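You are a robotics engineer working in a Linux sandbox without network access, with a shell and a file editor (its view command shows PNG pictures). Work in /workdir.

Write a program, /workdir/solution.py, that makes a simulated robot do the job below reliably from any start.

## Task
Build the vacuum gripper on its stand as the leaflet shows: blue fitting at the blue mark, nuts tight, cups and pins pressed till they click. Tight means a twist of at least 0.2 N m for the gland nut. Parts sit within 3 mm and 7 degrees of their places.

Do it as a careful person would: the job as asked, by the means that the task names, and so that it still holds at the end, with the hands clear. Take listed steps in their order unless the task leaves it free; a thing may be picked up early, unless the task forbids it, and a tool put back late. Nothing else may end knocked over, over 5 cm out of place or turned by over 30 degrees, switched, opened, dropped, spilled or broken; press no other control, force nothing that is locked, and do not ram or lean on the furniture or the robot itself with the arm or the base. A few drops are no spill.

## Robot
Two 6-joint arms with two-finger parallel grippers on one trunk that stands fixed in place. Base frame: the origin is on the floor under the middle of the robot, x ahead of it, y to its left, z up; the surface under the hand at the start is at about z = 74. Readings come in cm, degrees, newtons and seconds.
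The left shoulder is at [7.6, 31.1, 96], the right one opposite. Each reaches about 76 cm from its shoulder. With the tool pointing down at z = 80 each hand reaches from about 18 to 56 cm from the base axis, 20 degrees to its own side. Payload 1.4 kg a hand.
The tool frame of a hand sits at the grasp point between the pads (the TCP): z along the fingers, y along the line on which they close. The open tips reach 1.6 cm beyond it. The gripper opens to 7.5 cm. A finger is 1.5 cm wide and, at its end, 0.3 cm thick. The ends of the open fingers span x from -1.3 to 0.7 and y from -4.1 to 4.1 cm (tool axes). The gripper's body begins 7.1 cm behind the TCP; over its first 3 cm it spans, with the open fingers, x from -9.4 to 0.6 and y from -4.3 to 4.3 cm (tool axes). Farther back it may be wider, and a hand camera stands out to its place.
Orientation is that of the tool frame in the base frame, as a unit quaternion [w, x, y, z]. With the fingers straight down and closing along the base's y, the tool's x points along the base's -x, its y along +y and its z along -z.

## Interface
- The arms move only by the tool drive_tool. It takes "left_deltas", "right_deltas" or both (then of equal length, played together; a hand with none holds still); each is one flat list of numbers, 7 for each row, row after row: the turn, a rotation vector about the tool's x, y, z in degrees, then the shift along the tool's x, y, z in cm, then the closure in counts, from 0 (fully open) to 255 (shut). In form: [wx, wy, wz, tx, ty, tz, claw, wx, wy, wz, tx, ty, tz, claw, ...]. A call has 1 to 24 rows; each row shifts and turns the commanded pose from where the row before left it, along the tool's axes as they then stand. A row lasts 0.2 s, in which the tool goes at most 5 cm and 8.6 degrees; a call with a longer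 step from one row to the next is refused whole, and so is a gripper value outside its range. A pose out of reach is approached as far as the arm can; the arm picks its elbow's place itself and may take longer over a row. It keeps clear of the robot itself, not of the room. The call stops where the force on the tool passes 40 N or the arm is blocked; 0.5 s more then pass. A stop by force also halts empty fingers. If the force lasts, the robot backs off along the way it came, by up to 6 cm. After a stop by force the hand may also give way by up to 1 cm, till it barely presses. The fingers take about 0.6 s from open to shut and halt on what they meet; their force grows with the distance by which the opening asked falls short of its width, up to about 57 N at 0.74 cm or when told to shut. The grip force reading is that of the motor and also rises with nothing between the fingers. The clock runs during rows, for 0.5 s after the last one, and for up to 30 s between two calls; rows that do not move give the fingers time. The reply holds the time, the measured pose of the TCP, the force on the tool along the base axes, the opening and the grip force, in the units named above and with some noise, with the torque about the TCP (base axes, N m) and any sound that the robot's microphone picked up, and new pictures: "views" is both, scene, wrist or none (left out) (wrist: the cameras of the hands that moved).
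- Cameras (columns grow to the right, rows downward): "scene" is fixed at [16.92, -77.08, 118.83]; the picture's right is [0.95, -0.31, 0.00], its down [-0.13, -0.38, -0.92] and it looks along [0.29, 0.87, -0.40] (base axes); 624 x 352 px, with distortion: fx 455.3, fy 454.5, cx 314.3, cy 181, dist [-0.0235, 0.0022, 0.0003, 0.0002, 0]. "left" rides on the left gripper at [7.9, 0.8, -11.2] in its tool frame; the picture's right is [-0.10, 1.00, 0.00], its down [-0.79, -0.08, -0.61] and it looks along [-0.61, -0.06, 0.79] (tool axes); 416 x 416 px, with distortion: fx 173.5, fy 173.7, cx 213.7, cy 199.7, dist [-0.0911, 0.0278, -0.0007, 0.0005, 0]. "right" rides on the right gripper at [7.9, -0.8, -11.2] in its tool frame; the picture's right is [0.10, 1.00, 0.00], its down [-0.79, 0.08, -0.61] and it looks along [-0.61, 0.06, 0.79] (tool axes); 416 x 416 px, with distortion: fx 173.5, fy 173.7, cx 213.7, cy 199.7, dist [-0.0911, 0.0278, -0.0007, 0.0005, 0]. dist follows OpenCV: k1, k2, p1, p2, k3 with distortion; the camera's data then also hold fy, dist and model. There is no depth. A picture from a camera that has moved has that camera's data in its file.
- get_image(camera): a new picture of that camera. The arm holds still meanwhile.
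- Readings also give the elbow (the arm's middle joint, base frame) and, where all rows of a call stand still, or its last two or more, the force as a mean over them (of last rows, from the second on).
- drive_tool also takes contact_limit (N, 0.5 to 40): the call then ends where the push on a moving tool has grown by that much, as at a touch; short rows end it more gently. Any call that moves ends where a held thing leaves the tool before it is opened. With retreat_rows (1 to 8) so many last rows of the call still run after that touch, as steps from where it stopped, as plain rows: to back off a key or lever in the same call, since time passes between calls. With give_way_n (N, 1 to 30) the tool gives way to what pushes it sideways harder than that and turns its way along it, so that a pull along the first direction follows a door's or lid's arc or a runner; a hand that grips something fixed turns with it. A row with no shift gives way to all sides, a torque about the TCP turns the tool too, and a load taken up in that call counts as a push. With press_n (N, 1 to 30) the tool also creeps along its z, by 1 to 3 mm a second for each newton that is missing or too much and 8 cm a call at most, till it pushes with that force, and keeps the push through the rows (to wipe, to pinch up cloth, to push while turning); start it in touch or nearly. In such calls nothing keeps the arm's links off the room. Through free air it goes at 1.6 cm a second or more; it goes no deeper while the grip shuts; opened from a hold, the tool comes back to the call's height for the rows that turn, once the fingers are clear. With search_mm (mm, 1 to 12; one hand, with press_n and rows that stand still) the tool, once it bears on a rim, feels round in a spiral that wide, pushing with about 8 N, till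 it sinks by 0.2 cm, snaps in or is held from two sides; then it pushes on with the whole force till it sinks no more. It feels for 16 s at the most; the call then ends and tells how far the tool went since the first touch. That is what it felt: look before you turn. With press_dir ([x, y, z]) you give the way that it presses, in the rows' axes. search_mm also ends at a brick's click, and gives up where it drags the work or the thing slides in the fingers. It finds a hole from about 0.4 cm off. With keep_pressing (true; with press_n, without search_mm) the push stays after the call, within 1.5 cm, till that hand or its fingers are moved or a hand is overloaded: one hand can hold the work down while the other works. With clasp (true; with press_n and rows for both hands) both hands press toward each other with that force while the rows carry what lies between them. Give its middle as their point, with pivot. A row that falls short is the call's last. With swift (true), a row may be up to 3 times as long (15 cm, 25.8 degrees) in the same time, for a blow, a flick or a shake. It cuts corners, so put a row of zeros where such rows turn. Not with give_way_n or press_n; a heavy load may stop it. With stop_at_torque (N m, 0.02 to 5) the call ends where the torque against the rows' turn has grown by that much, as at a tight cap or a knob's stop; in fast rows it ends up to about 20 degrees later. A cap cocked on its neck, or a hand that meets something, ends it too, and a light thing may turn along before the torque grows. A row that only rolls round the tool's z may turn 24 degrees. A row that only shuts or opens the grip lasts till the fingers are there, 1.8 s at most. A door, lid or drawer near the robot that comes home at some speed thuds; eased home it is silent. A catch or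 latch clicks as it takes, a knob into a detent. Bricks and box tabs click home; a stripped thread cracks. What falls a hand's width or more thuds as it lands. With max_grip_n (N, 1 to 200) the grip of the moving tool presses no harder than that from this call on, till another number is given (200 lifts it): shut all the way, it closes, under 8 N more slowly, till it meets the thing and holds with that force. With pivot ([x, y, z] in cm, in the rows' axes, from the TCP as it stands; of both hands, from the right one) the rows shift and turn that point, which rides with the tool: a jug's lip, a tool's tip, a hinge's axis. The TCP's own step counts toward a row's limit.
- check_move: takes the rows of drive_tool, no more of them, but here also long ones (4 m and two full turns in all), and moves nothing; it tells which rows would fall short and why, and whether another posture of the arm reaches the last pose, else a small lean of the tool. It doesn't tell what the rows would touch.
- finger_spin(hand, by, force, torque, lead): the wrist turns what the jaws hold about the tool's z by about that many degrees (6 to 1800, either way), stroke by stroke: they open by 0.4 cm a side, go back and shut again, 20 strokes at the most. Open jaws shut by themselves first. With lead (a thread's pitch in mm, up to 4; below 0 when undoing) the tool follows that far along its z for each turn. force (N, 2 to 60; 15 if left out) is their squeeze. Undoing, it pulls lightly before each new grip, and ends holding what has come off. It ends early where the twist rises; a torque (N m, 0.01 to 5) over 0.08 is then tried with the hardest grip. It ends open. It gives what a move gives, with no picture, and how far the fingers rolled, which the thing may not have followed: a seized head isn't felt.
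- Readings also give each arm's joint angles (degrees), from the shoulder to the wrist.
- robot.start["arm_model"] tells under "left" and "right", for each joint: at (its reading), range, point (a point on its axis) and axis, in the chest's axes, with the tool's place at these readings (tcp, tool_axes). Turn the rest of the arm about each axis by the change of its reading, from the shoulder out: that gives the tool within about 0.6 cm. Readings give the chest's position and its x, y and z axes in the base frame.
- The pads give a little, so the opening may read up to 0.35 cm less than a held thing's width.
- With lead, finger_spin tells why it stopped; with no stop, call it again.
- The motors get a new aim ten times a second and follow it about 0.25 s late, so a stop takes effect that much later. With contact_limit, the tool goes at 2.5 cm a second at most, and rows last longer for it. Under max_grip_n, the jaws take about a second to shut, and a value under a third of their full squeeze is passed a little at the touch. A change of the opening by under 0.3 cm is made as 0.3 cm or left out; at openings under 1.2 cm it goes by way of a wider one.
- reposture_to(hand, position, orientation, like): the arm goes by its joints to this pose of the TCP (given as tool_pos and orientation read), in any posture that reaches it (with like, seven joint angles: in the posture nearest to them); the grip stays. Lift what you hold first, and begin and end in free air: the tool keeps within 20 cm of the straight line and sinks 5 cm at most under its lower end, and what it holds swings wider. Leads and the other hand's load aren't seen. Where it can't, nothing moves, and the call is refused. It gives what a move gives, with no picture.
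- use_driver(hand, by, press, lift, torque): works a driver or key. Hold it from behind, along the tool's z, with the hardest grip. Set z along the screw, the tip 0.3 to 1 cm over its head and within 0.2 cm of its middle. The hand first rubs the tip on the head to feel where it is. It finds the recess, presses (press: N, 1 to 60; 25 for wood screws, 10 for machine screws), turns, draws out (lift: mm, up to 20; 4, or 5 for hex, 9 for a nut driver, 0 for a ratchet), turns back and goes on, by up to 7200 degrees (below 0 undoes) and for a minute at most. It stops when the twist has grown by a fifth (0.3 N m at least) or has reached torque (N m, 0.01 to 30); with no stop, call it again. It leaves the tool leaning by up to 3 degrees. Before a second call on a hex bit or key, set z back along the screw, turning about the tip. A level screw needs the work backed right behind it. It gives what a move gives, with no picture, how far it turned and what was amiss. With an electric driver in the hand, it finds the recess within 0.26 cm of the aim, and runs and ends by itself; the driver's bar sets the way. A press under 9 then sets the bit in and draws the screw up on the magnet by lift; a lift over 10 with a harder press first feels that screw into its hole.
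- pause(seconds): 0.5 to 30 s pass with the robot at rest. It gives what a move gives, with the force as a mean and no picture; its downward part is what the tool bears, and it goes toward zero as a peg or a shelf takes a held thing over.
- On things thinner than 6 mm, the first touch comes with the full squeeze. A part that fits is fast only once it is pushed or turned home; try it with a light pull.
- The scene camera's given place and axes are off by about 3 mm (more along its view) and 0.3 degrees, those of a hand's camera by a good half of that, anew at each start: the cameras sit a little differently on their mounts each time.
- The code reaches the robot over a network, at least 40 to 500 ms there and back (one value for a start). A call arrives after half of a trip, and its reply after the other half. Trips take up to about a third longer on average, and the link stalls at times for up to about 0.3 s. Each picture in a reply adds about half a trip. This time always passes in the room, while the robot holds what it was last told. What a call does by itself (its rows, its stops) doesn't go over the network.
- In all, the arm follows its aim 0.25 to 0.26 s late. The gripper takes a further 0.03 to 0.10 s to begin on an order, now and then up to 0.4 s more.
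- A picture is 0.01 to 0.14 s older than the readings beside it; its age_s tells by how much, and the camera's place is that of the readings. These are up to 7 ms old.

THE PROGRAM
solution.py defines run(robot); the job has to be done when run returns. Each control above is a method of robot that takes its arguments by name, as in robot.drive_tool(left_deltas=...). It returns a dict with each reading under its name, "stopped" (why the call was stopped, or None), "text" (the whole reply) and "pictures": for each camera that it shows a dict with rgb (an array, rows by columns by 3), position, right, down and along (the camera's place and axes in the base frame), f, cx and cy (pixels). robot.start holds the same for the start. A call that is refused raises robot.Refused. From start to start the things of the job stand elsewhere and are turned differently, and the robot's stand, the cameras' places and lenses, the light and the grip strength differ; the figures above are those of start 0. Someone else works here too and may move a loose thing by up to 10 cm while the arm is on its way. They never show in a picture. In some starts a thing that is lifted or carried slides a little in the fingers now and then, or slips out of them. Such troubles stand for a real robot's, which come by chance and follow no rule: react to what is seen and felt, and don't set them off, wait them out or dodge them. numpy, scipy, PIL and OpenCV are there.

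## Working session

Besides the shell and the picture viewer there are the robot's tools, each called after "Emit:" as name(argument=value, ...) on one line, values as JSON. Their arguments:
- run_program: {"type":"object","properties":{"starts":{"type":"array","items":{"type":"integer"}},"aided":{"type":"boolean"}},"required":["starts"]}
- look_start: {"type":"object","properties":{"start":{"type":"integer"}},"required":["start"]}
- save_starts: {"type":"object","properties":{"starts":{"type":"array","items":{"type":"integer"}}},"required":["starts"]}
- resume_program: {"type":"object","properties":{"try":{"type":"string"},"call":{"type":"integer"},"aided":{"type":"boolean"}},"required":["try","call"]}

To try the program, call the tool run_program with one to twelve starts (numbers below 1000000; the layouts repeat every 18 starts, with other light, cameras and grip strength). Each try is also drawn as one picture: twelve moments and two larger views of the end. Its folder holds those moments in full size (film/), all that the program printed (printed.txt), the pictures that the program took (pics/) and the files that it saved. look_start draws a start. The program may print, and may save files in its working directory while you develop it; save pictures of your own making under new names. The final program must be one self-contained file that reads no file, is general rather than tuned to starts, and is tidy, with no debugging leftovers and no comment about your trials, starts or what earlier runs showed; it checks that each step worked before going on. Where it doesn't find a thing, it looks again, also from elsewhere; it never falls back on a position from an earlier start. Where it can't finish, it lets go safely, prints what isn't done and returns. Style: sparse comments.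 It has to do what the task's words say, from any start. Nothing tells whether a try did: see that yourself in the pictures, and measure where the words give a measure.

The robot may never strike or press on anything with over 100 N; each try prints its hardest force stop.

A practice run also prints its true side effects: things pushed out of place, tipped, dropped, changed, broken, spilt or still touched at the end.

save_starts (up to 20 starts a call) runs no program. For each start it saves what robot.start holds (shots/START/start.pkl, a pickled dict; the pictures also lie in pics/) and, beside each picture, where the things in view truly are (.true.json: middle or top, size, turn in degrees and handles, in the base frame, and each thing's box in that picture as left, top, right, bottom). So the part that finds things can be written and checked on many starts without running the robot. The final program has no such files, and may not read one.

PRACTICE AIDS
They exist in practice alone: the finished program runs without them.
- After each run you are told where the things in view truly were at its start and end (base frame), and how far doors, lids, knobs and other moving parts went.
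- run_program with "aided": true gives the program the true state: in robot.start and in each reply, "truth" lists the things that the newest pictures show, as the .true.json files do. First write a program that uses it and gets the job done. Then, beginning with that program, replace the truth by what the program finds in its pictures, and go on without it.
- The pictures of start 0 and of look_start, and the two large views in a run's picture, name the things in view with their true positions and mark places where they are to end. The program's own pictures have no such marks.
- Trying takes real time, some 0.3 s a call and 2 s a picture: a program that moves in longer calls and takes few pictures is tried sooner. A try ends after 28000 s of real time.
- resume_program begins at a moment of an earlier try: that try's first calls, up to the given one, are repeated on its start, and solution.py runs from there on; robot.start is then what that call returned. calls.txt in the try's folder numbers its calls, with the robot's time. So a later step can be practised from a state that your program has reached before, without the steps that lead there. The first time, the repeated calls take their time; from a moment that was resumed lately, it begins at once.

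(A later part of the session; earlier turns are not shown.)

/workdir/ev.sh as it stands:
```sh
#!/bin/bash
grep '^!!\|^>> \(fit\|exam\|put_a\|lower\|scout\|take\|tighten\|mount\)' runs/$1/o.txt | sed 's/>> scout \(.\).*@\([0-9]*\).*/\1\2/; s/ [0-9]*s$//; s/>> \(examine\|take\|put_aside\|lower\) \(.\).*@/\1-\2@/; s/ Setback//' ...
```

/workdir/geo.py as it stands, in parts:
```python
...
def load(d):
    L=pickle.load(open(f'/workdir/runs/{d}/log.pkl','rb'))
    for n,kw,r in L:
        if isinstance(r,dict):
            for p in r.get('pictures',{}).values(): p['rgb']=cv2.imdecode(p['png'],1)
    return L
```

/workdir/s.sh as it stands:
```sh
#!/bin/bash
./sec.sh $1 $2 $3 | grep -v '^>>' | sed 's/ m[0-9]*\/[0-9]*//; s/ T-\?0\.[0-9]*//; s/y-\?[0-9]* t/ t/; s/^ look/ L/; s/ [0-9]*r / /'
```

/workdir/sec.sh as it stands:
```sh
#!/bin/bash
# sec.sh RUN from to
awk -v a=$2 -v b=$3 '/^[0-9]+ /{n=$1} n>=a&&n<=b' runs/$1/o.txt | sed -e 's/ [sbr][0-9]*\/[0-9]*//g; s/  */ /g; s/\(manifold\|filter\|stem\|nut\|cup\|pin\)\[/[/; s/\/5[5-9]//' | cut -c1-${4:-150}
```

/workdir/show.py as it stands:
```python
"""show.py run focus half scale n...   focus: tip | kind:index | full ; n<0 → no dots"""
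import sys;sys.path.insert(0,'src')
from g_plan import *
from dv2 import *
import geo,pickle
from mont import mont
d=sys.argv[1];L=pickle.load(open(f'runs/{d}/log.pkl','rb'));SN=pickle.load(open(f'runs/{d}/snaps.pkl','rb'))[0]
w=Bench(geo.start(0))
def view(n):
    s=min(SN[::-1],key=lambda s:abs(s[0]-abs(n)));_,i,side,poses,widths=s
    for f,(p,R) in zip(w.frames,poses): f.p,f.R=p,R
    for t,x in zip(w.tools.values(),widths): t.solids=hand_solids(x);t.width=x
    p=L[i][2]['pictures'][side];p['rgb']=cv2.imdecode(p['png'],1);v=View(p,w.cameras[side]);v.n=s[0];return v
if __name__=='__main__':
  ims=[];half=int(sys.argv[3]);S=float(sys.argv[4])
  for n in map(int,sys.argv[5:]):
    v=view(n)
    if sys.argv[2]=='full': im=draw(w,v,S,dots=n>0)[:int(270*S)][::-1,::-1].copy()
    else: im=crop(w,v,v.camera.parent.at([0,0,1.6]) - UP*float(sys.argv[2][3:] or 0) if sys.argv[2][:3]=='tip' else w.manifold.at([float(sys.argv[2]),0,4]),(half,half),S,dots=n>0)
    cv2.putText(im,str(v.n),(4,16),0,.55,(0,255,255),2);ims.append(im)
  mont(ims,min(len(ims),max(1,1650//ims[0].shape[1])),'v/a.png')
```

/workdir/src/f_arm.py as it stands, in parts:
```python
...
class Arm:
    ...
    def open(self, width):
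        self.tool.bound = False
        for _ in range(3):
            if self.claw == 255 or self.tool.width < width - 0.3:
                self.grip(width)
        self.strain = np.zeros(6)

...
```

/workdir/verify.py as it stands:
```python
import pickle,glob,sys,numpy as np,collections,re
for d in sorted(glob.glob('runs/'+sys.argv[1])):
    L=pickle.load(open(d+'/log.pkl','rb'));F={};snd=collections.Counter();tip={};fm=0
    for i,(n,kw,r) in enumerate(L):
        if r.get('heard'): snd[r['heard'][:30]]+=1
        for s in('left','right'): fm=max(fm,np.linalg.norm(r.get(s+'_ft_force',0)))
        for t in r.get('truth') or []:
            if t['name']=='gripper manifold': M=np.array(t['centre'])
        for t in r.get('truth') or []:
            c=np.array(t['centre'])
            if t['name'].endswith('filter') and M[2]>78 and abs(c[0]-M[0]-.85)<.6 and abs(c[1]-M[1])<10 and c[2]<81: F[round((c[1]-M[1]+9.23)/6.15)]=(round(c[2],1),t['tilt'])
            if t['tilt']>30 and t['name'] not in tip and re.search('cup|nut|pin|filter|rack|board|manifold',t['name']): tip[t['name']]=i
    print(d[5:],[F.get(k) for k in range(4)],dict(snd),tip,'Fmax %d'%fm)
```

Emit:
run_program(starts=[73,81,83,85,88,89,92,94,96,97,98,104], aided=true)

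```text
start 73: the program ran to its end; ended at 1605 s after 636 calls; force stops 0; side effects: none; picture: runs/026_start73/film.png
truly, at the start (base frame, cm): gripper manifold middle [24.5, 8.9, 75.5], turned 98.0 degrees; bronze filter middle [27.3, 36.1, 76.4], turned -61.0 degrees; cup stem middle [35.2, 40.4, 77.3], turned -61.0 degrees; bronze filter middle [29.2, 32.5, 76.4], turned -61.0 degrees; cup stem middle [37.1, 36.8, 77.3], turned -61.0 degrees; bronze filter middle [31.1, 29.0, 76.4], turned -61.0 degrees; cup stem middle [39.0, 33.3, 77.3], turned -61.0 degrees; bronze filter middle [33.0, 25.5, 76.4], turned -61.0 degrees; cup stem middle [40.9, 29.8, 77.3], turned -61.0 degrees; gland nut middle [22.6, -9.7, 75.5], turned -83.0 degrees; suction cup middle [28.3, -9.1, 75.8], turned -83.0 degrees; gland nut middle [23.1, -14.5, 75.5], turned -83.0 degrees; suction cup middle [28.9, -13.8, 75.8], turned -83.0 degrees; gland nut middle [23.6, -19.3, 75.5], turned -83.0 degrees; suction cup middle [29.4, -18.6, 75.8], turned -83.0 degrees; gland nut middle [24.2, -24.0, 75.5], turned -83.0 degrees
truly, at the end (base frame, cm): gripper manifold middle [40.9, 2.6, 78.1], turned -90.0 degrees; cup stem middle [41.7, 11.7, 81.1], turned -85.0 degrees; cup stem middle [41.7, 5.6, 81.1], turned -92.0 degrees; cup stem middle [41.8, -0.5, 81.1], turned -79.0 degrees; cup stem middle [41.8, -6.6, 81.1], turned -105.0 degrees; gland nut middle [41.8, 11.8, 79.7], turned -57.0 degrees; suction cup middle [41.8, 11.8, 84.0], turned -31.0 degrees; gland nut middle [41.8, 5.6, 79.7], turned -30.0 degrees; suction cup middle [41.7, 5.6, 84.0], turned -41.0 degrees; gland nut middle [41.8, -0.5, 79.7], turned -161.0 degrees; suction cup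 middle [41.8, -0.5, 84.0], turned -122.0 degrees; gland nut middle [41.8, -6.7, 79.7], turned -162.0 degrees; suction cup middle [41.8, -6.6, 84.0], turned -52.0 degrees; centring pin middle [41.8, 8.7, 79.9], turned -72.0 degrees; centring pin middle [41.8, -3.6, 79.9], turned -63.0 degrees; stem rack middle [34.2, 32.7, 74.9], turned -62.0 degrees
The vacuum gripper is built.

start 81: the program ran to its end; ended at 1341 s after 635 calls; force stops 0; side effects: none; picture: runs/026_start81/film.png
truly, at the start (base frame, cm): gripper manifold middle [31.3, 8.5, 75.5], turned -59.0 degrees; bronze filter middle [33.9, 42.5, 76.4], turned -123.0 degrees; cup stem middle [41.5, 37.6, 77.3], turned -123.0 degrees; bronze filter middle [31.7, 39.1, 76.4], turned -123.0 degrees; cup stem middle [39.3, 34.2, 77.3], turned -123.0 degrees; bronze filter middle [29.6, 35.7, 76.4], turned -123.0 degrees; cup stem middle [37.1, 30.8, 77.3], turned -123.0 degrees; bronze filter middle [27.4, 32.4, 76.4], turned -123.0 degrees; cup stem middle [34.9, 27.5, 77.3], turned -123.0 degrees; gland nut middle [28.0, -15.0, 75.5], turned -58.0 degrees; suction cup middle [32.9, -11.9, 75.8], turned -58.0 degrees; gland nut middle [30.5, -19.1, 75.5], turned -58.0 degrees; suction cup middle [35.4, -16.0, 75.8], turned -58.0 degrees; gland nut middle [33.1, -23.2, 75.5], turned -58.0 degrees; suction cup middle [38.0, -20.1, 75.8], turned -58.0 degrees; gland nut middle [35.6, -27.2, 75.5], turned -58.0 degrees
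truly, at the end (base frame, cm): gripper manifold middle [45.9, 7.5, 78.1], turned -90.0 degrees; cup stem middle [46.9, 16.8, 81.1], turned -145.0 degrees; cup stem middle [46.8, 10.6, 81.1], turned -134.0 degrees; cup stem middle [46.8, 4.4, 81.1], turned -151.0 degrees; cup stem middle [46.8, -1.7, 81.1], turned -147.0 degrees; gland nut middle [46.8, 16.7, 79.7], turned -14.0 degrees; suction cup middle [46.9, 16.8, 84.0], turned -25.0 degrees; gland nut middle [46.8, 10.6, 79.7], turned -34.0 degrees; suction cup middle [46.8, 10.6, 84.0], turned -26.0 degrees; gland nut middle [46.8, 4.4, 79.7], turned -45.0 degrees; suction cup middle [46.8, 4.4, 84.0], turned -39.0 degrees; gland nut middle [46.8, -1.7, 79.7], turned -52.0 degrees; suction cup middle [46.8, -1.7, 84.0], turned -38.0 degrees; centring pin middle [46.8, 13.7, 79.9], turned -122.0 degrees; centring pin middle [46.8, 1.4, 79.9], turned -95.0 degrees; stem rack middle [34.5, 35.0, 74.9], turned -123.0 degrees
The vacuum gripper is built.

start 83: the program ran to its end; ended at 1504 s after 645 calls; force stops 0; side effects: none; picture: runs/026_start83/film.png
truly, at the start (base frame, cm): gripper manifold middle [29.3, 17.0, 75.5], turned -70.0 degrees; bronze filter middle [49.4, 28.5, 76.4], turned -119.0 degrees; cup stem middle [57.3, 24.1, 77.3], turned -119.0 degrees; bronze filter middle [47.5, 25.0, 76.4], turned -119.0 degrees; cup stem middle [55.4, 20.6, 77.3], turned -119.0 degrees; bronze filter middle [45.6, 21.5, 76.4], turned -119.0 degrees; cup stem middle [53.4, 17.1, 77.3], turned -119.0 degrees; bronze filter middle [43.6, 18.0, 76.4], turned -119.0 degrees; cup stem middle [51.5, 13.6, 77.3], turned -119.0 degrees; gland nut middle [32.2, -20.0, 75.5],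 turned -71.0 degrees; suction cup middle [37.7, -18.1, 75.8], turned -71.0 degrees; gland nut middle [33.7, -24.5, 75.5], turned -71.0 degrees; suction cup middle [39.2, -22.6, 75.8], turned -71.0 degrees; gland nut middle [35.3, -29.0, 75.5], turned -71.0 degrees; suction cup middle [40.8, -27.2, 75.8], turned -71.0 degrees; gland nut middle [36.8, -33.6, 75.5], turned -71.0 degrees
truly, at the end (base frame, cm): gripper manifold middle [46.0, -2.4, 78.1], turned -90.0 degrees; cup stem middle [46.9, 6.7, 81.1], turned -125.0 degrees; cup stem middle [46.9, 0.6, 81.1], turned -115.0 degrees; cup stem middle [46.8, -5.5, 81.1], turned -144.0 degrees; cup stem middle [46.9, -11.6, 81.1], turned -146.0 degrees; gland nut middle [46.8, 6.8, 79.7], turned -106.0 degrees; suction cup middle [46.9, 6.7, 84.0], turned -50.0 degrees; gland nut middle [46.8, 0.6, 79.7], turned -83.0 degrees; suction cup middle [46.9, 0.6, 84.0], turned -62.0 degrees; gland nut middle [46.8, -5.5, 79.7], turned -69.0 degrees; suction cup middle [46.9, -5.5, 84.0], turned -50.0 degrees; gland nut middle [46.8, -11.7, 79.7], turned -79.0 degrees; suction cup middle [46.9, -11.7, 84.0], turned -60.0 degrees; centring pin middle [46.9, 3.7, 79.9], turned -109.0 degrees; centring pin middle [46.9, -8.6, 79.9], turned -117.0 degrees; red plug middle [29.0, 49.2, 74.6], turned 177.0 degrees
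The vacuum gripper is built.

start 85: the program ran to its end; ended at 1656 s after 669 calls; force stops 0; side effects: none; picture: runs/026_start85/film.png
truly, at the start (base frame, cm): gripper manifold middle [29.5, -1.2, 75.5], turned 90.0 degrees; bronze filter middle [21.2, 33.6, 76.4], turned -85.0 degrees; cup stem middle [30.2, 34.3, 77.3], turned -85.0 degrees; bronze filter middle [21.6, 29.6, 76.4], turned -85.0 degrees; cup stem middle [30.5, 30.3, 77.3], turned -85.0 degrees; bronze filter middle [21.9, 25.6, 76.4], turned -85.0 degrees; cup stem middle [30.9, 26.4, 77.3], turned -85.0 degrees; bronze filter middle [22.3, 21.6, 76.4], turned -85.0 degrees; cup stem middle [31.2, 22.4, 77.3], turned -85.0 degrees; gland nut middle [37.3, -18.1, 75.5], turned -69.0 degrees; suction cup middle [42.7, -16.0, 75.8], turned -69.0 degrees; gland nut middle [39.0, -22.5, 75.5], turned -69.0 degrees; suction cup middle [44.4, -20.5, 75.8], turned -69.0 degrees; gland nut middle [40.7, -27.0, 75.5], turned -69.0 degrees; suction cup middle [46.1, -25.0, 75.8], turned -69.0 degrees; gland nut middle [42.4, -31.5, 75.5], turned -69.0 degrees
truly, at the end (base frame, cm): gripper manifold middle [41.0, 2.5, 78.1], turned -90.0 degrees; cup stem middle [41.8, 11.8, 81.1], turned -140.0 degrees; cup stem middle [41.8, 5.6, 81.1], turned -150.0 degrees; cup stem middle [41.8, -0.5, 81.1], turned -62.0 degrees; cup stem middle [41.8, -6.7, 81.1], turned -79.0 degrees; gland nut middle [41.8, 11.8, 79.7], turned -54.0 degrees; suction cup middle [41.8, 11.8, 84.0], turned -40.0 degrees; gland nut middle [41.8, 5.6, 79.7], turned -66.0 degrees; suction cup middle [41.8, 5.6, 84.0], turned -48.0 degrees; gland nut middle [41.8, -0.5, 79.7], turned -65.0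 degrees; suction cup middle [41.8, -0.5, 84.0], turned -41.0 degrees; gland nut middle [41.8, -6.7, 79.7], turned -67.0 degrees; suction cup middle [41.8, -6.7, 84.0], turned -47.0 degrees; centring pin middle [41.9, 8.7, 79.9], turned -152.0 degrees; centring pin middle [41.8, -3.6, 79.9], turned -14.0 degrees; red plug middle [24.0, 54.2, 74.6], turned 177.0 degrees
The vacuum gripper is built.

start 88: the program ran to its end; ended at 1583 s after 619 calls; force stops 0; side effects: none; picture: runs/026_start88/film.png
truly, at the start (base frame, cm): gripper manifold middle [40.9, 8.8, 75.5], turned -101.0 degrees; bronze filter middle [43.7, 45.3, 76.4], turned -74.0 degrees; cup stem middle [52.4, 47.8, 77.3], turned -74.0 degrees; bronze filter middle [44.8, 41.4, 76.4], turned -74.0 degrees; cup stem middle [53.5, 44.0, 77.3], turned -74.0 degrees; bronze filter middle [46.0, 37.6, 76.4], turned -74.0 degrees; cup stem middle [54.6, 40.1, 77.3], turned -74.0 degrees; bronze filter middle [47.1, 33.8, 76.4], turned -74.0 degrees; cup stem middle [55.7, 36.3, 77.3], turned -74.0 degrees; gland nut middle [36.3, -9.1, 75.5], turned -85.0 degrees; suction cup middle [42.0, -8.6, 75.8], turned -85.0 degrees; gland nut middle [36.7, -13.9, 75.5], turned -85.0 degrees; suction cup middle [42.4, -13.4, 75.8], turned -85.0 degrees; gland nut middle [37.1, -18.6, 75.5], turned -85.0 degrees; suction cup middle [42.9, -18.1, 75.8], turned -85.0 degrees; gland nut middle [37.5, -23.4, 75.5], turned -85.0 degrees
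truly, at the end (base frame, cm): gripper manifold middle [51.0, 12.6, 78.1], turned -90.0 degrees; cup stem middle [51.9, 21.8, 81.1], turned -93.0 degrees; cup stem middle [51.8, 15.6, 81.1], turned -99.0 degrees; cup stem middle [51.9, 9.5, 81.1], turned -103.0 degrees; cup stem middle [51.8, 3.4, 81.1], turned -102.0 degrees; gland nut middle [51.8, 21.8, 79.7], turned -84.0 degrees; suction cup middle [51.9, 21.8, 84.0], turned -63.0 degrees; gland nut middle [51.8, 15.6, 79.7], turned -71.0 degrees; suction cup middle [51.8, 15.6, 84.0], turned -52.0 degrees; gland nut middle [51.8, 9.5, 79.7], turned -61.0 degrees; suction cup middle [51.9, 9.5, 84.0], turned -45.0 degrees; gland nut middle [51.8, 3.3, 79.7], turned -97.0 degrees; suction cup middle [51.8, 3.3, 84.0], turned -64.0 degrees; centring pin middle [51.8, 18.7, 79.9], turned -85.0 degrees; centring pin middle [51.9, 6.4, 79.9], turned -84.0 degrees; stem rack middle [49.7, 40.7, 74.9], turned -74.0 degrees
The vacuum gripper is built.

start 89: the program ran to its end; ended at 1547 s after 699 calls; force stops 0; side effects: none; picture: runs/026_start89/film.png
truly, at the start (base frame, cm): gripper manifold middle [26.2, -1.6, 75.5], turned 46.0 degrees; bronze filter middle [38.7, 24.8, 76.4], turned -89.0 degrees; cup stem middle [47.7, 25.0, 77.3], turned -89.0 degrees; bronze filter middle [38.8, 20.8, 76.4], turned -89.0 degrees; cup stem middle [47.8, 21.0, 77.3], turned -89.0 degrees; bronze filter middle [38.9, 16.8, 76.4], turned -89.0 degrees; cup stem middle [47.9, 17.0, 77.3], turned -89.0 degrees; bronze filter middle [39.0, 12.8, 76.4], turned -89.0 degrees; cup stem middle [48.0, 13.0, 77.3], turned -89.0 degrees; gland nut middle [34.6, -26.2, 75.5], turned -108.0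 degrees; suction cup middle [40.1, -28.0, 75.8], turned -108.0 degrees; gland nut middle [33.1, -30.8, 75.5], turned -108.0 degrees; suction cup middle [38.6, -32.6, 75.8], turned -108.0 degrees; gland nut middle [31.6, -35.4, 75.5], turned -108.0 degrees; suction cup middle [37.1, -37.2, 75.8], turned -108.0 degrees; gland nut middle [30.1, -39.9, 75.5], turned -108.0 degrees
truly, at the end (base frame, cm): gripper manifold middle [41.0, -7.5, 78.1], turned -90.0 degrees; cup stem middle [41.8, 1.8, 81.1], turned -109.0 degrees; cup stem middle [41.9, -4.4, 81.1], turned -105.0 degrees; cup stem middle [41.9, -10.5, 81.1], turned -121.0 degrees; bronze filter middle [31.1, -18.4, 74.5], turned 41.0 degrees; cup stem middle [41.9, -16.7, 81.1], turned -123.0 degrees; gland nut middle [41.9, 1.7, 79.7], turned -104.0 degrees; suction cup middle [41.8, 1.8, 84.0], turned -88.0 degrees; gland nut middle [41.8, -4.4, 79.7], turned -115.0 degrees; suction cup middle [41.9, -4.4, 84.0], turned -88.0 degrees; gland nut middle [41.8, -10.6, 79.7], turned -116.0 degrees; suction cup middle [41.9, -10.5, 84.0], turned -80.0 degrees; gland nut middle [41.8, -16.7, 79.7], turned -75.0 degrees; suction cup middle [41.9, -16.7, 84.1], turned -87.0 degrees; centring pin middle [41.9, -1.3, 79.9], turned -79.0 degrees; centring pin middle [41.9, -13.6, 79.9], turned -128.0 degrees
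The vacuum gripper is built.

start 92: the program ran to its end; ended at 1429 s after 617 calls; force stops 0; side effects: none; picture: runs/026_start92/film.png
truly, at the start (base frame, cm): gripper manifold middle [50.8, -15.7, 75.5], turned -91.0 degrees; bronze filter middle [22.8, 30.8, 76.4], turned -98.0 degrees; cup stem middle [31.7, 29.5, 77.3], turned -98.0 degrees; bronze filter middle [22.3, 26.8, 76.4], turned -98.0 degrees; cup stem middle [31.2, 25.5, 77.3], turned -98.0 degrees; bronze filter middle [21.7, 22.8, 76.4], turned -98.0 degrees; cup stem middle [30.6, 21.6, 77.3], turned -98.0 degrees; bronze filter middle [21.1, 18.9, 76.4], turned -98.0 degrees; cup stem middle [30.1, 17.6, 77.3], turned -98.0 degrees; gland nut middle [30.0, -11.5, 75.5], turned -93.0 degrees; suction cup middle [35.8, -11.8, 75.8], turned -93.0 degrees; gland nut middle [29.7, -16.2, 75.5], turned -93.0 degrees; suction cup middle [35.5, -16.6, 75.8], turned -93.0 degrees; gland nut middle [29.4, -21.0, 75.5], turned -93.0 degrees; suction cup middle [35.2, -21.4, 75.8], turned -93.0 degrees; gland nut middle [29.2, -25.8, 75.5], turned -93.0 degrees
truly, at the end (base frame, cm): gripper manifold middle [41.0, 7.6, 78.1], turned -90.0 degrees; cup stem middle [41.8, 16.7, 81.1], turned -108.0 degrees; cup stem middle [41.8, 10.6, 81.1], turned -106.0 degrees; cup stem middle [41.8, 4.5, 81.1], turned -89.0 degrees; cup stem middle [41.9, -1.7, 81.1], turned -90.0 degrees; gland nut middle [41.8, 16.8, 79.7], turned -78.0 degrees; suction cup middle [41.8, 16.7, 84.0], turned -61.0 degrees; gland nut middle [41.8, 10.6, 79.7], turned -80.0 degrees; suction cup middle [41.8, 10.6, 84.0], turned -61.0 degrees; gland nut middle [41.8, 4.5, 79.7], turned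 -133.0 degrees; suction cup middle [41.8, 4.5, 84.0], turned -72.0 degrees; gland nut middle [41.9, -1.7, 79.7], turned -147.0 degrees; suction cup middle [41.9, -1.7, 84.0], turned -82.0 degrees; centring pin middle [41.8, 13.7, 79.9], turned -30.0 degrees; centring pin middle [41.8, 1.4, 79.9], turned -30.0 degrees; stem rack middle [26.5, 24.2, 74.9], turned -98.0 degrees
The vacuum gripper is built.

start 94: the program ran to its end; ended at 2028 s after 930 calls; force stops 0; side effects: none; picture: runs/026_start94/film.png
truly, at the start (base frame, cm): gripper manifold middle [23.7, 8.6, 75.5], turned 85.0 degrees; bronze filter middle [22.4, 36.5, 76.4], turned -91.0 degrees; cup stem middle [31.4, 36.4, 77.3], turned -91.0 degrees; bronze filter middle [22.4, 32.5, 76.4], turned -91.0 degrees; cup stem middle [31.4, 32.4, 77.3], turned -91.0 degrees; bronze filter middle [22.3, 28.5, 76.4], turned -91.0 degrees; cup stem middle [31.3, 28.4, 77.3], turned -91.0 degrees; bronze filter middle [22.3, 24.5, 76.4], turned -91.0 degrees; cup stem middle [31.3, 24.4, 77.3], turned -91.0 degrees; gland nut middle [40.1, -13.6, 75.5], turned -97.0 degrees; suction cup middle [45.8, -14.3, 75.8], turned -97.0 degrees; gland nut middle [39.5, -18.3, 75.5], turned -97.0 degrees; suction cup middle [45.2, -19.1, 75.8], turned -97.0 degrees; gland nut middle [38.9, -23.1, 75.5], turned -97.0 degrees; suction cup middle [44.6, -23.8, 75.8], turned -97.0 degrees; gland nut middle [38.3, -27.9, 75.5], turned -97.0 degrees
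truly, at the end (base frame, cm): gripper manifold middle [41.0, 7.5, 78.1], turned -90.0 degrees; cup stem middle [41.7, 16.7, 81.1], turned -110.0 degrees; cup stem middle [41.8, 10.6, 81.1], turned -108.0 degrees; cup stem middle [41.9, 4.4, 81.1], turned -109.0 degrees; cup stem middle [41.9, -1.7, 81.1], turned -123.0 degrees; gland nut middle [41.8, 16.8, 79.7], turned -82.0 degrees; suction cup middle [41.7, 16.8, 84.0], turned -67.0 degrees; gland nut middle [41.8, 10.6, 79.7], turned -84.0 degrees; suction cup middle [41.8, 10.5, 84.0], turned -67.0 degrees; gland nut middle [41.8, 4.5, 79.7], turned -132.0 degrees; suction cup middle [41.9, 4.5, 84.0], turned -69.0 degrees; gland nut middle [41.8, -1.7, 79.7], turned -95.0 degrees; suction cup middle [41.9, -1.8, 84.0], turned 141.0 degrees; centring pin middle [41.8, 13.7, 79.9], turned -159.0 degrees; centring pin middle [41.8, 1.4, 79.9], turned -20.0 degrees; stem rack middle [27.1, 30.5, 74.9], turned -90.0 degrees
The vacuum gripper is built.

start 96: the program ran to its end; ended at 1412 s after 685 calls; force stops 0; side effects: none; picture: runs/026_start96/film.png
truly, at the start (base frame, cm): gripper manifold middle [31.0, -8.0, 75.5], turned 93.0 degrees; bronze filter middle [41.2, 34.5, 76.4], turned -128.0 degrees; cup stem middle [48.3, 29.0, 77.3], turned -128.0 degrees; bronze filter middle [38.7, 31.4, 76.4], turned -128.0 degrees; cup stem middle [45.8, 25.8, 77.3], turned -128.0 degrees; bronze filter middle [36.3, 28.2, 76.4], turned -128.0 degrees; cup stem middle [43.3, 22.7, 77.3], turned -128.0 degrees; bronze filter middle [33.8, 25.1, 76.4], turned -128.0 degrees; cup stem middle [40.9, 19.5, 77.3], turned -128.0 degrees; gland nut middle [49.6, -21.9, 75.5],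 turned -97.0 degrees; suction cup middle [55.3, -22.6, 75.8], turned -97.0 degrees; gland nut middle [48.9, -26.6, 75.5], turned -97.0 degrees; suction cup middle [54.7, -27.4, 75.8], turned -97.0 degrees; gland nut middle [48.3, -31.4, 75.5], turned -97.0 degrees; suction cup middle [54.1, -32.2, 75.8], turned -97.0 degrees; gland nut middle [47.7, -36.2, 75.5], turned -97.0 degrees
truly, at the end (base frame, cm): gripper manifold middle [51.0, -2.5, 78.1], turned -90.0 degrees; cup stem middle [51.8, 6.7, 81.1], turned -148.0 degrees; cup stem middle [51.8, 0.5, 81.1], turned -149.0 degrees; cup stem middle [51.9, -5.6, 81.1], turned -148.0 degrees; cup stem middle [51.9, -11.8, 81.1], turned -175.0 degrees; gland nut middle [51.8, 6.7, 79.7], turned -92.0 degrees; suction cup middle [51.8, 6.7, 84.0], turned -68.0 degrees; gland nut middle [51.8, 0.5, 79.7], turned -84.0 degrees; suction cup middle [51.8, 0.5, 84.0], turned -68.0 degrees; gland nut middle [51.8, -5.6, 79.7], turned -93.0 degrees; suction cup middle [51.9, -5.6, 84.0], turned -79.0 degrees; gland nut middle [51.8, -11.8, 79.7], turned -93.0 degrees; suction cup middle [51.9, -11.7, 84.0], turned -62.0 degrees; centring pin middle [51.8, 3.6, 79.9], turned -126.0 degrees; centring pin middle [51.8, -8.7, 79.9], turned -137.0 degrees; red plug middle [34.0, 49.2, 74.6], turned 177.0 degrees
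The vacuum gripper is built.

start 97: the program ran to its end; ended at 1676 s after 667 calls; force stops 0; side effects: none; picture: runs/026_start97/film.png
truly, at the start (base frame, cm): gripper manifold middle [27.9, -3.1, 75.5], turned 93.0 degrees; bronze filter middle [20.9, 33.8, 76.4], turned -64.0 degrees; cup stem middle [29.0, 37.7, 77.3], turned -64.0 degrees; bronze filter middle [22.6, 30.2, 76.4], turned -64.0 degrees; cup stem middle [30.7, 34.1, 77.3], turned -64.0 degrees; bronze filter middle [24.3, 26.6, 76.4], turned -64.0 degrees; cup stem middle [32.4, 30.5, 77.3], turned -64.0 degrees; bronze filter middle [26.1, 23.0, 76.4], turned -64.0 degrees; cup stem middle [34.2, 26.9, 77.3], turned -64.0 degrees; gland nut middle [40.4, -16.8, 75.5], turned -90.0 degrees; suction cup middle [46.2, -16.7, 75.8], turned -90.0 degrees; gland nut middle [40.5, -21.6, 75.5], turned -90.0 degrees; suction cup middle [46.3, -21.5, 75.8], turned -90.0 degrees; gland nut middle [40.5, -26.4, 75.5], turned -90.0 degrees; suction cup middle [46.3, -26.3, 75.8], turned -90.0 degrees; gland nut middle [40.5, -31.2, 75.5], turned -90.0 degrees
truly, at the end (base frame, cm): gripper manifold middle [41.0, 2.5, 78.1], turned -90.0 degrees; cup stem middle [41.9, 11.8, 81.1], turned -122.0 degrees; cup stem middle [41.8, 5.6, 81.1], turned -124.0 degrees; cup stem middle [41.9, -0.6, 81.1], turned -81.0 degrees; cup stem middle [41.9, -6.7, 81.1], turned -79.0 degrees; gland nut middle [41.8, 11.8, 79.7], turned -75.0 degrees; suction cup middle [41.9, 11.8, 84.0], turned -59.0 degrees; gland nut middle [41.8, 5.6, 79.7], turned -103.0 degrees; suction cup middle [41.8, 5.6, 84.0], turned -71.0 degrees; gland nut middle [41.8, -0.5, 79.7], turned -82.0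 degrees; suction cup middle [41.9, -0.5, 84.0], turned -71.0 degrees; gland nut middle [41.9, -6.7, 79.7], turned -87.0 degrees; suction cup middle [41.9, -6.7, 84.0], turned -69.0 degrees; centring pin middle [41.8, 8.7, 79.9], turned -133.0 degrees; centring pin middle [41.8, -3.6, 79.9], turned -4.0 degrees; stem rack middle [27.7, 30.4, 74.9], turned -64.0 degrees
The vacuum gripper is built.

start 98: the program ran to its end; ended at 1422 s after 692 calls; force stops 0; side effects: none; picture: runs/026_start98/film.png
truly, at the start (base frame, cm): gripper manifold middle [31.7, 1.2, 75.5], turned 100.0 degrees; bronze filter middle [33.7, 29.7, 76.4], turned -93.0 degrees; cup stem middle [42.7, 29.3, 77.3], turned -93.0 degrees; bronze filter middle [33.5, 25.7, 76.4], turned -93.0 degrees; cup stem middle [42.5, 25.3, 77.3], turned -93.0 degrees; bronze filter middle [33.4, 21.7, 76.4], turned -93.0 degrees; cup stem middle [42.3, 21.3, 77.3], turned -93.0 degrees; bronze filter middle [33.2, 17.7, 76.4], turned -93.0 degrees; cup stem middle [42.2, 17.3, 77.3], turned -93.0 degrees; gland nut middle [53.0, -23.6, 75.5], turned -90.0 degrees; suction cup middle [58.8, -23.6, 75.8], turned -90.0 degrees; gland nut middle [53.1, -28.4, 75.5], turned -90.0 degrees; suction cup middle [58.9, -28.4, 75.8], turned -90.0 degrees; gland nut middle [53.1, -33.2, 75.5], turned -90.0 degrees; suction cup middle [58.9, -33.2, 75.8], turned -90.0 degrees; gland nut middle [53.1, -38.0, 75.5], turned -90.0 degrees
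truly, at the end (base frame, cm): gripper manifold middle [51.0, -2.5, 78.1], turned -90.0 degrees; cup stem middle [51.8, 6.7, 81.1], turned -116.0 degrees; cup stem middle [51.8, 0.6, 81.1], turned -126.0 degrees; cup stem middle [51.8, -5.6, 81.1], turned -125.0 degrees; cup stem middle [51.9, -11.7, 81.1], turned -125.0 degrees; gland nut middle [51.8, 6.7, 79.7], turned -75.0 degrees; suction cup middle [51.8, 6.8, 84.0], turned -59.0 degrees; gland nut middle [51.8, 0.6, 79.7], turned -77.0 degrees; suction cup middle [51.8, 0.6, 84.0], turned -68.0 degrees; gland nut middle [51.8, -5.6, 79.7], turned -84.0 degrees; suction cup middle [51.8, -5.6, 84.0], turned -68.0 degrees; gland nut middle [51.9, -11.7, 79.7], turned -86.0 degrees; suction cup middle [51.8, -11.7, 84.0], turned -58.0 degrees; centring pin middle [51.9, 3.7, 79.9], turned -84.0 degrees; centring pin middle [51.9, -8.6, 79.9], turned -142.0 degrees; white plug middle [30.3, 50.4, 74.6], turned 177.0 degrees
The vacuum gripper is built.

start 104: the program ran to its end; ended at 2232 s after 955 calls; force stops 0; side effects: gr cup on the floor; gr cup on the floor; picture: runs/026_start104/film.png
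truly, at the start (base frame, cm): gripper manifold middle [41.5, 14.5, 75.5], turned 129.0 degrees; bronze filter middle [48.5, 39.4, 76.4], turned -54.0 degrees; cup stem middle [55.8, 44.7, 77.3], turned -54.0 degrees; bronze filter middle [50.9, 36.2, 76.4], turned -54.0 degrees; cup stem middle [58.2, 41.5, 77.3], turned -54.0 degrees; bronze filter middle [53.3, 32.9, 76.4], turned -54.0 degrees; cup stem middle [60.5, 38.3, 77.3], turned -54.0 degrees; bronze filter middle [55.7, 29.7, 76.4], turned -54.0 degrees; cup stem middle [62.9, 35.1, 77.3], turned -54.0 degrees; gland nut middle [41.5, -11.2, 75.5], turned -101.0 degrees; suction cup middle [47.2, -12.3, 75.8], turned -101.0 degrees; gland nut middle [40.5, -15.9, 75.5], turned -101.0 degrees; suction cup middle [46.2, -17.0, 75.8], turned -101.0 degrees; gland nut middle [39.6, -20.6, 75.5], turned -101.0 degrees; suction cup middle [45.3, -21.7, 75.8], turned -101.0 degrees; gland nut middle [38.6, -25.3, 75.5], turned -101.0 degrees
truly, at the end (base frame, cm): gripper manifold middle [56.0, 7.5, 78.1], turned -90.0 degrees; cup stem middle [56.8, 16.8, 81.1], turned -79.0 degrees; cup stem middle [56.8, 10.6, 81.1], turned -76.0 degrees; cup stem middle [56.8, 4.5, 81.1], turned -79.0 degrees; cup stem middle [56.8, -1.7, 81.1], turned -79.0 degrees; gland nut middle [56.8, 16.8, 79.7], turned -97.0 degrees; suction cup middle [56.8, 16.8, 84.0], turned -70.0 degrees; gland nut middle [56.8, 10.6, 79.7], turned -102.0 degrees; suction cup middle [56.9, 10.6, 84.0], turned -60.0 degrees; gland nut middle [56.8, 4.5, 79.7], turned -86.0 degrees; gland nut middle [56.9, -1.7, 79.7], turned -89.0 degrees; suction cup middle [35.1, 53.3, 1.0], turned 58.0 degrees; centring pin middle [56.8, 13.7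, 79.9], turned -62.0 degrees; centring pin middle [56.8, 1.4, 79.9], turned -75.0 degrees; cup board middle [42.6, -18.7, 74.7], turned -101.0 degrees; stem rack middle [55.7, 37.2, 74.9], turned -54.0 degrees
Gave up at +3 cm along the manifold: a cup is nowhere to be seen.
Gave up at +9 cm along the manifold: a cup is nowhere to be seen.
Not done: cup at +3 cm, cup at +9 cm.
```

```bash
cd /workdir; for s in 73 81 83 85 88 89 92 94 96 97 98 104; do echo "== $s $(grep -c '^>> feed' runs/026_start$s/o.txt) feeds"; ./ev.sh 026_start$s '!!' 220 | sed 's/ [lr][0-9]\+//g; s/ examine-.@[0-9]*//g'; done; OMP_NUM_THREADS=1 python verify.py '026*' | sed 's/np.float64//g; s/((77.8), 0)/ok/g'
```

```text
== 73 19 feeds
fit cup 9.23 @547 take-r@547 !! take a cup is gone @548 
fit cup 9.23 @549 !! found cup [31.0 -22.7 75.5] [.99 .14 .09] @552  take-r@552 put_aside-r@560 lower-r@562 !! fit a cup has fallen over @570 
fit cup 9.23 @571 !! found cup [39.7 -20.3 75.0] [-.00 -.00 1.00] @574  take-r@574 
== 81 21 feeds
== 83 21 feeds
== 85 21 feeds
fit filter -9.23 @27 take-l@27 put_aside-l@34 lower-l@35 !! fit a filter needs another grasp @44 
fit filter -9.23 @45 !! found filter [28.0 11.9 74.6] [-.00 .00 1.00] @48 ~[-.3 .4 .0]y-77 t0 take-l@48 put_aside-l@55 lower-l@56 !! fit a filter needs another grasp @65 
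fit filter -9.23 @66 !! found filter [28.0 1.9 74.6] [-.00 .00 1.00] @69 ~[-.3 .5 .0]y-76 t0 take-r@69 
== 88 19 feeds
== 89 26 feeds
tighten 9.23 @482 !! tighten a nut binds before it is down @541 
== 92 19 feeds
== 94 32 feeds
fit cup 9.23 @567 take-r@567 !! fit a cup does not go in @718 put_aside-r@719 lower-r@720 
fit cup 9.23 @730 !! found cup [27.8 -14.5 74.7] [.46 .88 .09] @733 ~[-.1 -.5 -.0]y-29 t85 take-r@733 !! take a cup is gone @735 
fit cup 9.23 @736 !! found cup [23.7 -10.7 74.7] [-.76 .65 .09] @739 ~[-.1 -.6 -.0]y-133 t85 take-r@739 put_aside-r@748 lower-r@750 !! fit a cup has fallen over @762 
fit cup 9.23 @763 !! found cup [28.5 -14.1 74.7] [-.50 -.86 .09] @766 ~[-.1 -.6 -.0]y167 t85 take-r@766 put_aside-r@774 lower-r@775 !! fit a cup has fallen over @785 
fit cup 9.23 @786 !! found cup [28.2 -13.8 74.7] [-.88 -.48 .09] @790 ~[-.1 -.6 -.0]y135 t85 take-l@790 put_aside-l@800 lower-l@802 !! fit a cup has fallen over @811 
fit cup 9.23 @812 !! found cup [29.0 14.1 74.7] [-.41 .91 .09] @815 ~[-.1 -.5 -.0]y-155 t83 take-l@815 put_aside-l@823 lower-l@824 !! fit a cup has fallen over @831 
fit cup 9.23 @832 !! found cup [28.6 12.1 74.7] [.38 -.92 .09] @836 ~[-.1 -.5 -.0]y-158 t83 take-r@836 put_aside-r@846 lower-r@848 !! fit a cup has fallen over @860 
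fit cup 9.23 @861 !! found cup [28.7 -13.5 75.0] [.00 .00 1.00] @865 ~[-.1 -.5 .0]y99 t0 take-l@865 
== 96 19 feeds
mount @8 take-r@8 !! take a manifold slipped out of the fingers @15 
fit filter 9.23 @89 take-l@89 put_aside-l@95 lower-l@96 !! fit a filter needs another grasp @105 
fit filter 9.23 @106 !! found filter [34.4 11.9 74.6] [-.00 -.00 1.00] @110 ~[.1 .6 -.0]y-128 t0 take-r@110 
== 97 21 feeds
mount @8 take-r@8 !! mount the manifold is not yet on the stand @24 
fit filter -9.23 @43 take-l@43 put_aside-l@51 lower-l@52 !! fit a filter needs another grasp @61 
fit filter -9.23 @62 !! found filter [28.4 11.9 74.6] [-.00 -.00 1.00] @65 ~[-.0 .0 .0]y-73 t0 take-l@65 
fit filter -3.08 @82 take-l@82 !! take a filter is gone @83 
fit filter -3.08 @84 !! found filter [22.9 33.1 76.4] [.00 -.00 1.00] @87 ~[.0 .2 -.0]y-78 t0 take-l@87 
== 98 20 feeds
== 104 26 feeds
mount @8 take-l@8 !! mount a manifold slipped out of the fingers @17 
fit cup 3.08 @744 take-r@744 put_aside-r@752 lower-r@753 !! fit a cup needs another grasp @762 
fit cup 3.08 @763 take-r@788 put_aside-r@797 lower-r@798 !! fit a cup needs another grasp @807 
fit cup 3.08 @808 !! fit Unfinished a cu
fit cup 9.23 @860 !! fit Unfinished a cu
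026_start104 [ok, ok, ok, ok] {'snap': 4, 'thud': 2, 'thud, thud, thud': 1, 'thud, thud': 1} {'suction cup': 761} Fmax 15
026_start73 [ok, ok, ok, ok] {'snap': 6} {} Fmax 15
026_start81 [ok, ok, ok, ok] {'snap': 6} {} Fmax 16
026_start83 [ok, ok, ok, ok] {'snap': 6} {} Fmax 16
026_start85 [ok, ok, ok, ok] {'snap': 6} {} Fmax 16
026_start88 [ok, ok, ok, ok] {'snap': 6} {} Fmax 16
026_start89 [((79.7), 17), ok, ok, ok] {'snap': 6} {'bronze filter': 123} Fmax 15
026_start92 [ok, ok, ok, ok] {'snap': 6} {} Fmax 14
026_start94 [ok, ok, ok, ok] {'snap': 6} {'suction cup': 585} Fmax 26
026_start96 [ok, ok, ok, ok] {'snap': 6} {} Fmax 16
026_start97 [ok, ok, ok, ok] {'snap': 6} {} Fmax 15
026_start98 [ok, ok, ok, ok] {'snap': 6} {} Fmax 18
```

```bash
cd /workdir && ./ev.sh 026_start89 'filter\|stem' 100; cat > trk.py <<'E'
import pickle,sys,numpy as np
L=pickle.load(open(f'runs/{sys.argv[1]}/log.pkl','rb'));last=None
for i in range(int(sys.argv[3]),int(sys.argv[4])):
    r=L[i][2]
    if not r['pictures']: continue
    s=' '.join('%s t%d'%(np.round(t['centre'],1),t['tilt']) for t in r.get('truth') or [] if t['name'].endswith(sys.argv[2]) and (t['tilt']>2 or abs(t['centre'][2]-76.4)>.2 and abs(t['centre'][2]-77.8)>.2))
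    if s!=last: print(i,s)
    last=s
E
python trk.py 026_start89 filter 25 135 | tail -22
```

```text
fit filter -9.23 @26 take-l@26 
fit filter -3.08 @43 take-l@43 
fit filter 3.08 @58 take-l@58 
fit filter 9.23 @76 take-r@76 
fit stem -9.23 @124 take-l@124 
fit stem -3.08 @142 take-l@142 
fit stem 3.08 @159 take-l@159 
fit stem 9.23 @176 take-r@176 
52 [41.7 -4.2 81.2] t1
56 [41.9 -4.4 79.8] t1
58 
64 [38.9 16.8 79.8] t0
65 [ 42.  -10.8  82.8] t1
67 [ 41.9 -10.5  81.2] t0
71 [ 41.9 -10.5  79.9] t1
76 
86 [38.9 12.7 79.6] t1
87 [ 42.2 -16.6  83. ] t0
89 [ 41.7 -16.6  80.9] t0
93 [ 41.8 -16.6  80.1] t1
95 [ 41.6 -16.7  81.7] t1
97 [ 41.7 -16.7  81. ] t1
104 [ 41.8 -16.7  80. ] t0
106 [ 41.7 -16.8  81.8] t0
108 [ 41.6 -16.8  81. ] t0
113 [ 41.7 -16.7  80.1] t1
115 [ 41.7 -16.8  81.8] t1
117 [ 42.  -16.6  81. ] t1
121 [ 41.9 -16.7  80. ] t1
124 [ 41.6 -16.8  79.8] t49
```

```bash
cd /workdir && ./s.sh 026_start89 86 124 | cut -c1-130 | sed 's/ w0.8[0-9]//'; OMP_NUM_THREADS=1 python show.py 026_start89 9.23 32 5 -89 -93 -104 -113 -117 -121 -124 -132 -184 -186
```

```text
86 5r [-20.23 -2.90 2.38][-.2 -.2] F[1 1 -3]/51 ~[-.4 -.8 .0] t1
 L [-.02 -.01 -.09] m75 [-20.25 -2.89 2.34][-.0 -.2]91/9
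87 14r [9.14 .32 5.66][-.0 -.7] F[5 2 -1]/51 ~[-.6 -.4 .2] t0
 L [.08 .03 .10] [9.10 .42 5.79][.1 -.9]78/9
88 4r [9.11 -.03 4.27][.2 -1.0] F[0 -2 3]/51 ~[-.5 -.5 -.1] t0
89 3r [9.19 .07 3.74][.4 -1.3] F[-0 0 2]/50 ~[-.6 -.6 -.0] t0
 L [-.07 .06 -.03] [9.13 .00 3.68][.4 -1.2]84/8
90 3r [9.13 -.01 3.49][.4 -1.2] F[-0 0 2]/51 ~[-.6 -.5 .0] t0
91 7r [9.08 .04 3.07][.4 -1.2] F[0 -0 3]/51 ~[-.5 -.5 .0] t0
92 7r [9.09 .13 2.92][.6 -1.6] F[-0 -0 10]/51 ~[-.5 -.5 -.0] t1
 L [-.06 -.06 -.07] [9.15 .06 2.84][.5 -1.5]92/3
94 2r [9.13 .00 2.80][.5 -1.3] F[-1 -0 -1]/50 ~[-.6 -.4 .1] t1
95 4r [9.22 -.12 4.49][.5 -1.6] F[0 0 -4]/50 ~[-.5 -.5 .0] t1
 L [.03 .01 .03] [9.21 -.08 4.53][.6 -1.7]77/9
96 1r [9.16 .01 4.44][.6 -1.7] F[-1 0 3]/51 ~[-.5 -.5 -.0] t1
97 3r [9.19 -.01 3.83][.6 -1.8] F[-0 0 2]/50 ~[-.5 -.5 -.0] t1
 L [.02 .01 .01] [9.18 .01 3.83][.7 -1.8]85/4
98 3r [9.17 .08 3.50][.7 -1.9] F[-0 -0 2]/50 ~[-.5 -.5 .0] t1
99 3r [9.18 .10 3.28][.3 -1.0] F[-2 -0 2]/50 ~[-.5 -.6 .0] t0
100 3r [9.35 .06 3.23][.2 -1.0] F[4 2 0]/51 ~[-.6 -.6 .1] t0
101 3r [9.30 .02 3.21][.2 -1.0] F[4 2 -1]/50 ~[-.5 -.5 .0] t0
102 7r [9.22 .07 2.87][.2 -1.1] F[4 0 6]/50 ~[-.5 -.5 -.1] t0
103 7r [9.26 .18 2.86][.4 -1.6] F[-2 -1 15]/50 ~[-.6 -.6 -.0] t0
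 L [-.10 .01 -.04] [9.26 .07 2.82][.3 -1.4]92/3
105 3r [9.29 .05 2.75][.3 -1.2] F[0 -0 3]/51 ~[-.6 -.5 .1] t0
106 4r [9.27 .07 4.59][.3 -1.4] F[0 0 -4]/50 ~[-.5 -.6 .0] t0
 L [.01 .02 .01] [9.25 .08 4.60][.4 -1.5]77/9
107 1r [9.34 -.18 4.34][.3 -1.2] F[4 1 1]/50 ~[-.6 -.4 .1] t0
108 3r [9.32 -.12 3.82][.4 -1.3] F[-3 -0 3]/50 ~[-.5 -.5 -.0] t0
 L [-.01 .00 -.01] [9.32 -.13 3.81][.3 -1.3]65/9
109 3r [9.23 .00 3.44][.5 -1.5] F[-0 -0 2]/50 ~[-.6 -.5 .1] t0
110 3r [9.28 -.02 3.37][.5 -1.5] F[0 -0 2]/51 ~[-.5 -.5 .0] t0
111 7r [9.32 -.08 2.94][.5 -1.6] F[0 0 3]/51 ~[-.5 -.5 .1] t0
112 7r [9.26 .13 2.85][.7 -2.2] F[-2 -1 10]/51 ~[-.6 -.6 .1] t1
 L [-.07 .02 -.03] [9.25 .06 2.82][.7 -2.1]90/3
114 2r [9.26 .11 2.83][.7 -2.1] F[-1 0 0]/51 ~[-.6 -.5 .1] t1
115 4r [9.28 .09 4.57][.7 -2.1] F[0 0 -4]/50 ~[-.5 -.6 .0] t1
 L [-.02 .04 -.00] [9.24 .07 4.57][.7 -2.1]78/9
116 1r [9.07 .37 4.42][.4 -.6] F[-6 -2 1]/50 ~[-.5 -.6 .0] t1
117 3r [9.10 .29 3.84][.3 -.3] F[0 0 3]/50 ~[-.5 -.5 -.0] t1
 L [.01 -.00 .01] [9.11 .30 3.85][.3 -.3]84/4
118 3r [9.17 .14 3.32][.3 -.3] F[0 0 3]/51 ~[-.6 -.5 .1] t1
119 7r [9.16 .17 2.86][.2 -.2] F[-1 -1 3]/51 ~[-.6 -.5 .1] t1
120 7r [9.11 .23 2.85][.3 -.5] F[1 -1 14]/51 ~[-.4 -.6 -.0] t1
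 L [-.08 -.05 -.05] [9.17 .15 2.80][.3 -.4]92/3
122 3r [9.06 .41 3.00][.4 -.5] F[-5 -1 -1]/51 ~[-.5 -.5 .0] t1
123 1r [42.11 -17.41 81.61] F[-1 -0 0] w2.01/0 ~[-.3 -1.0 -.4] t49
124 6r [42.18 -17.39 86.37] F[1 0 -3] w2.01/0 ~[-.4 -.6 1.9] t49
 L [.09 .01 .02] [9.23 .00 .70][.0 -.0]0/0
```

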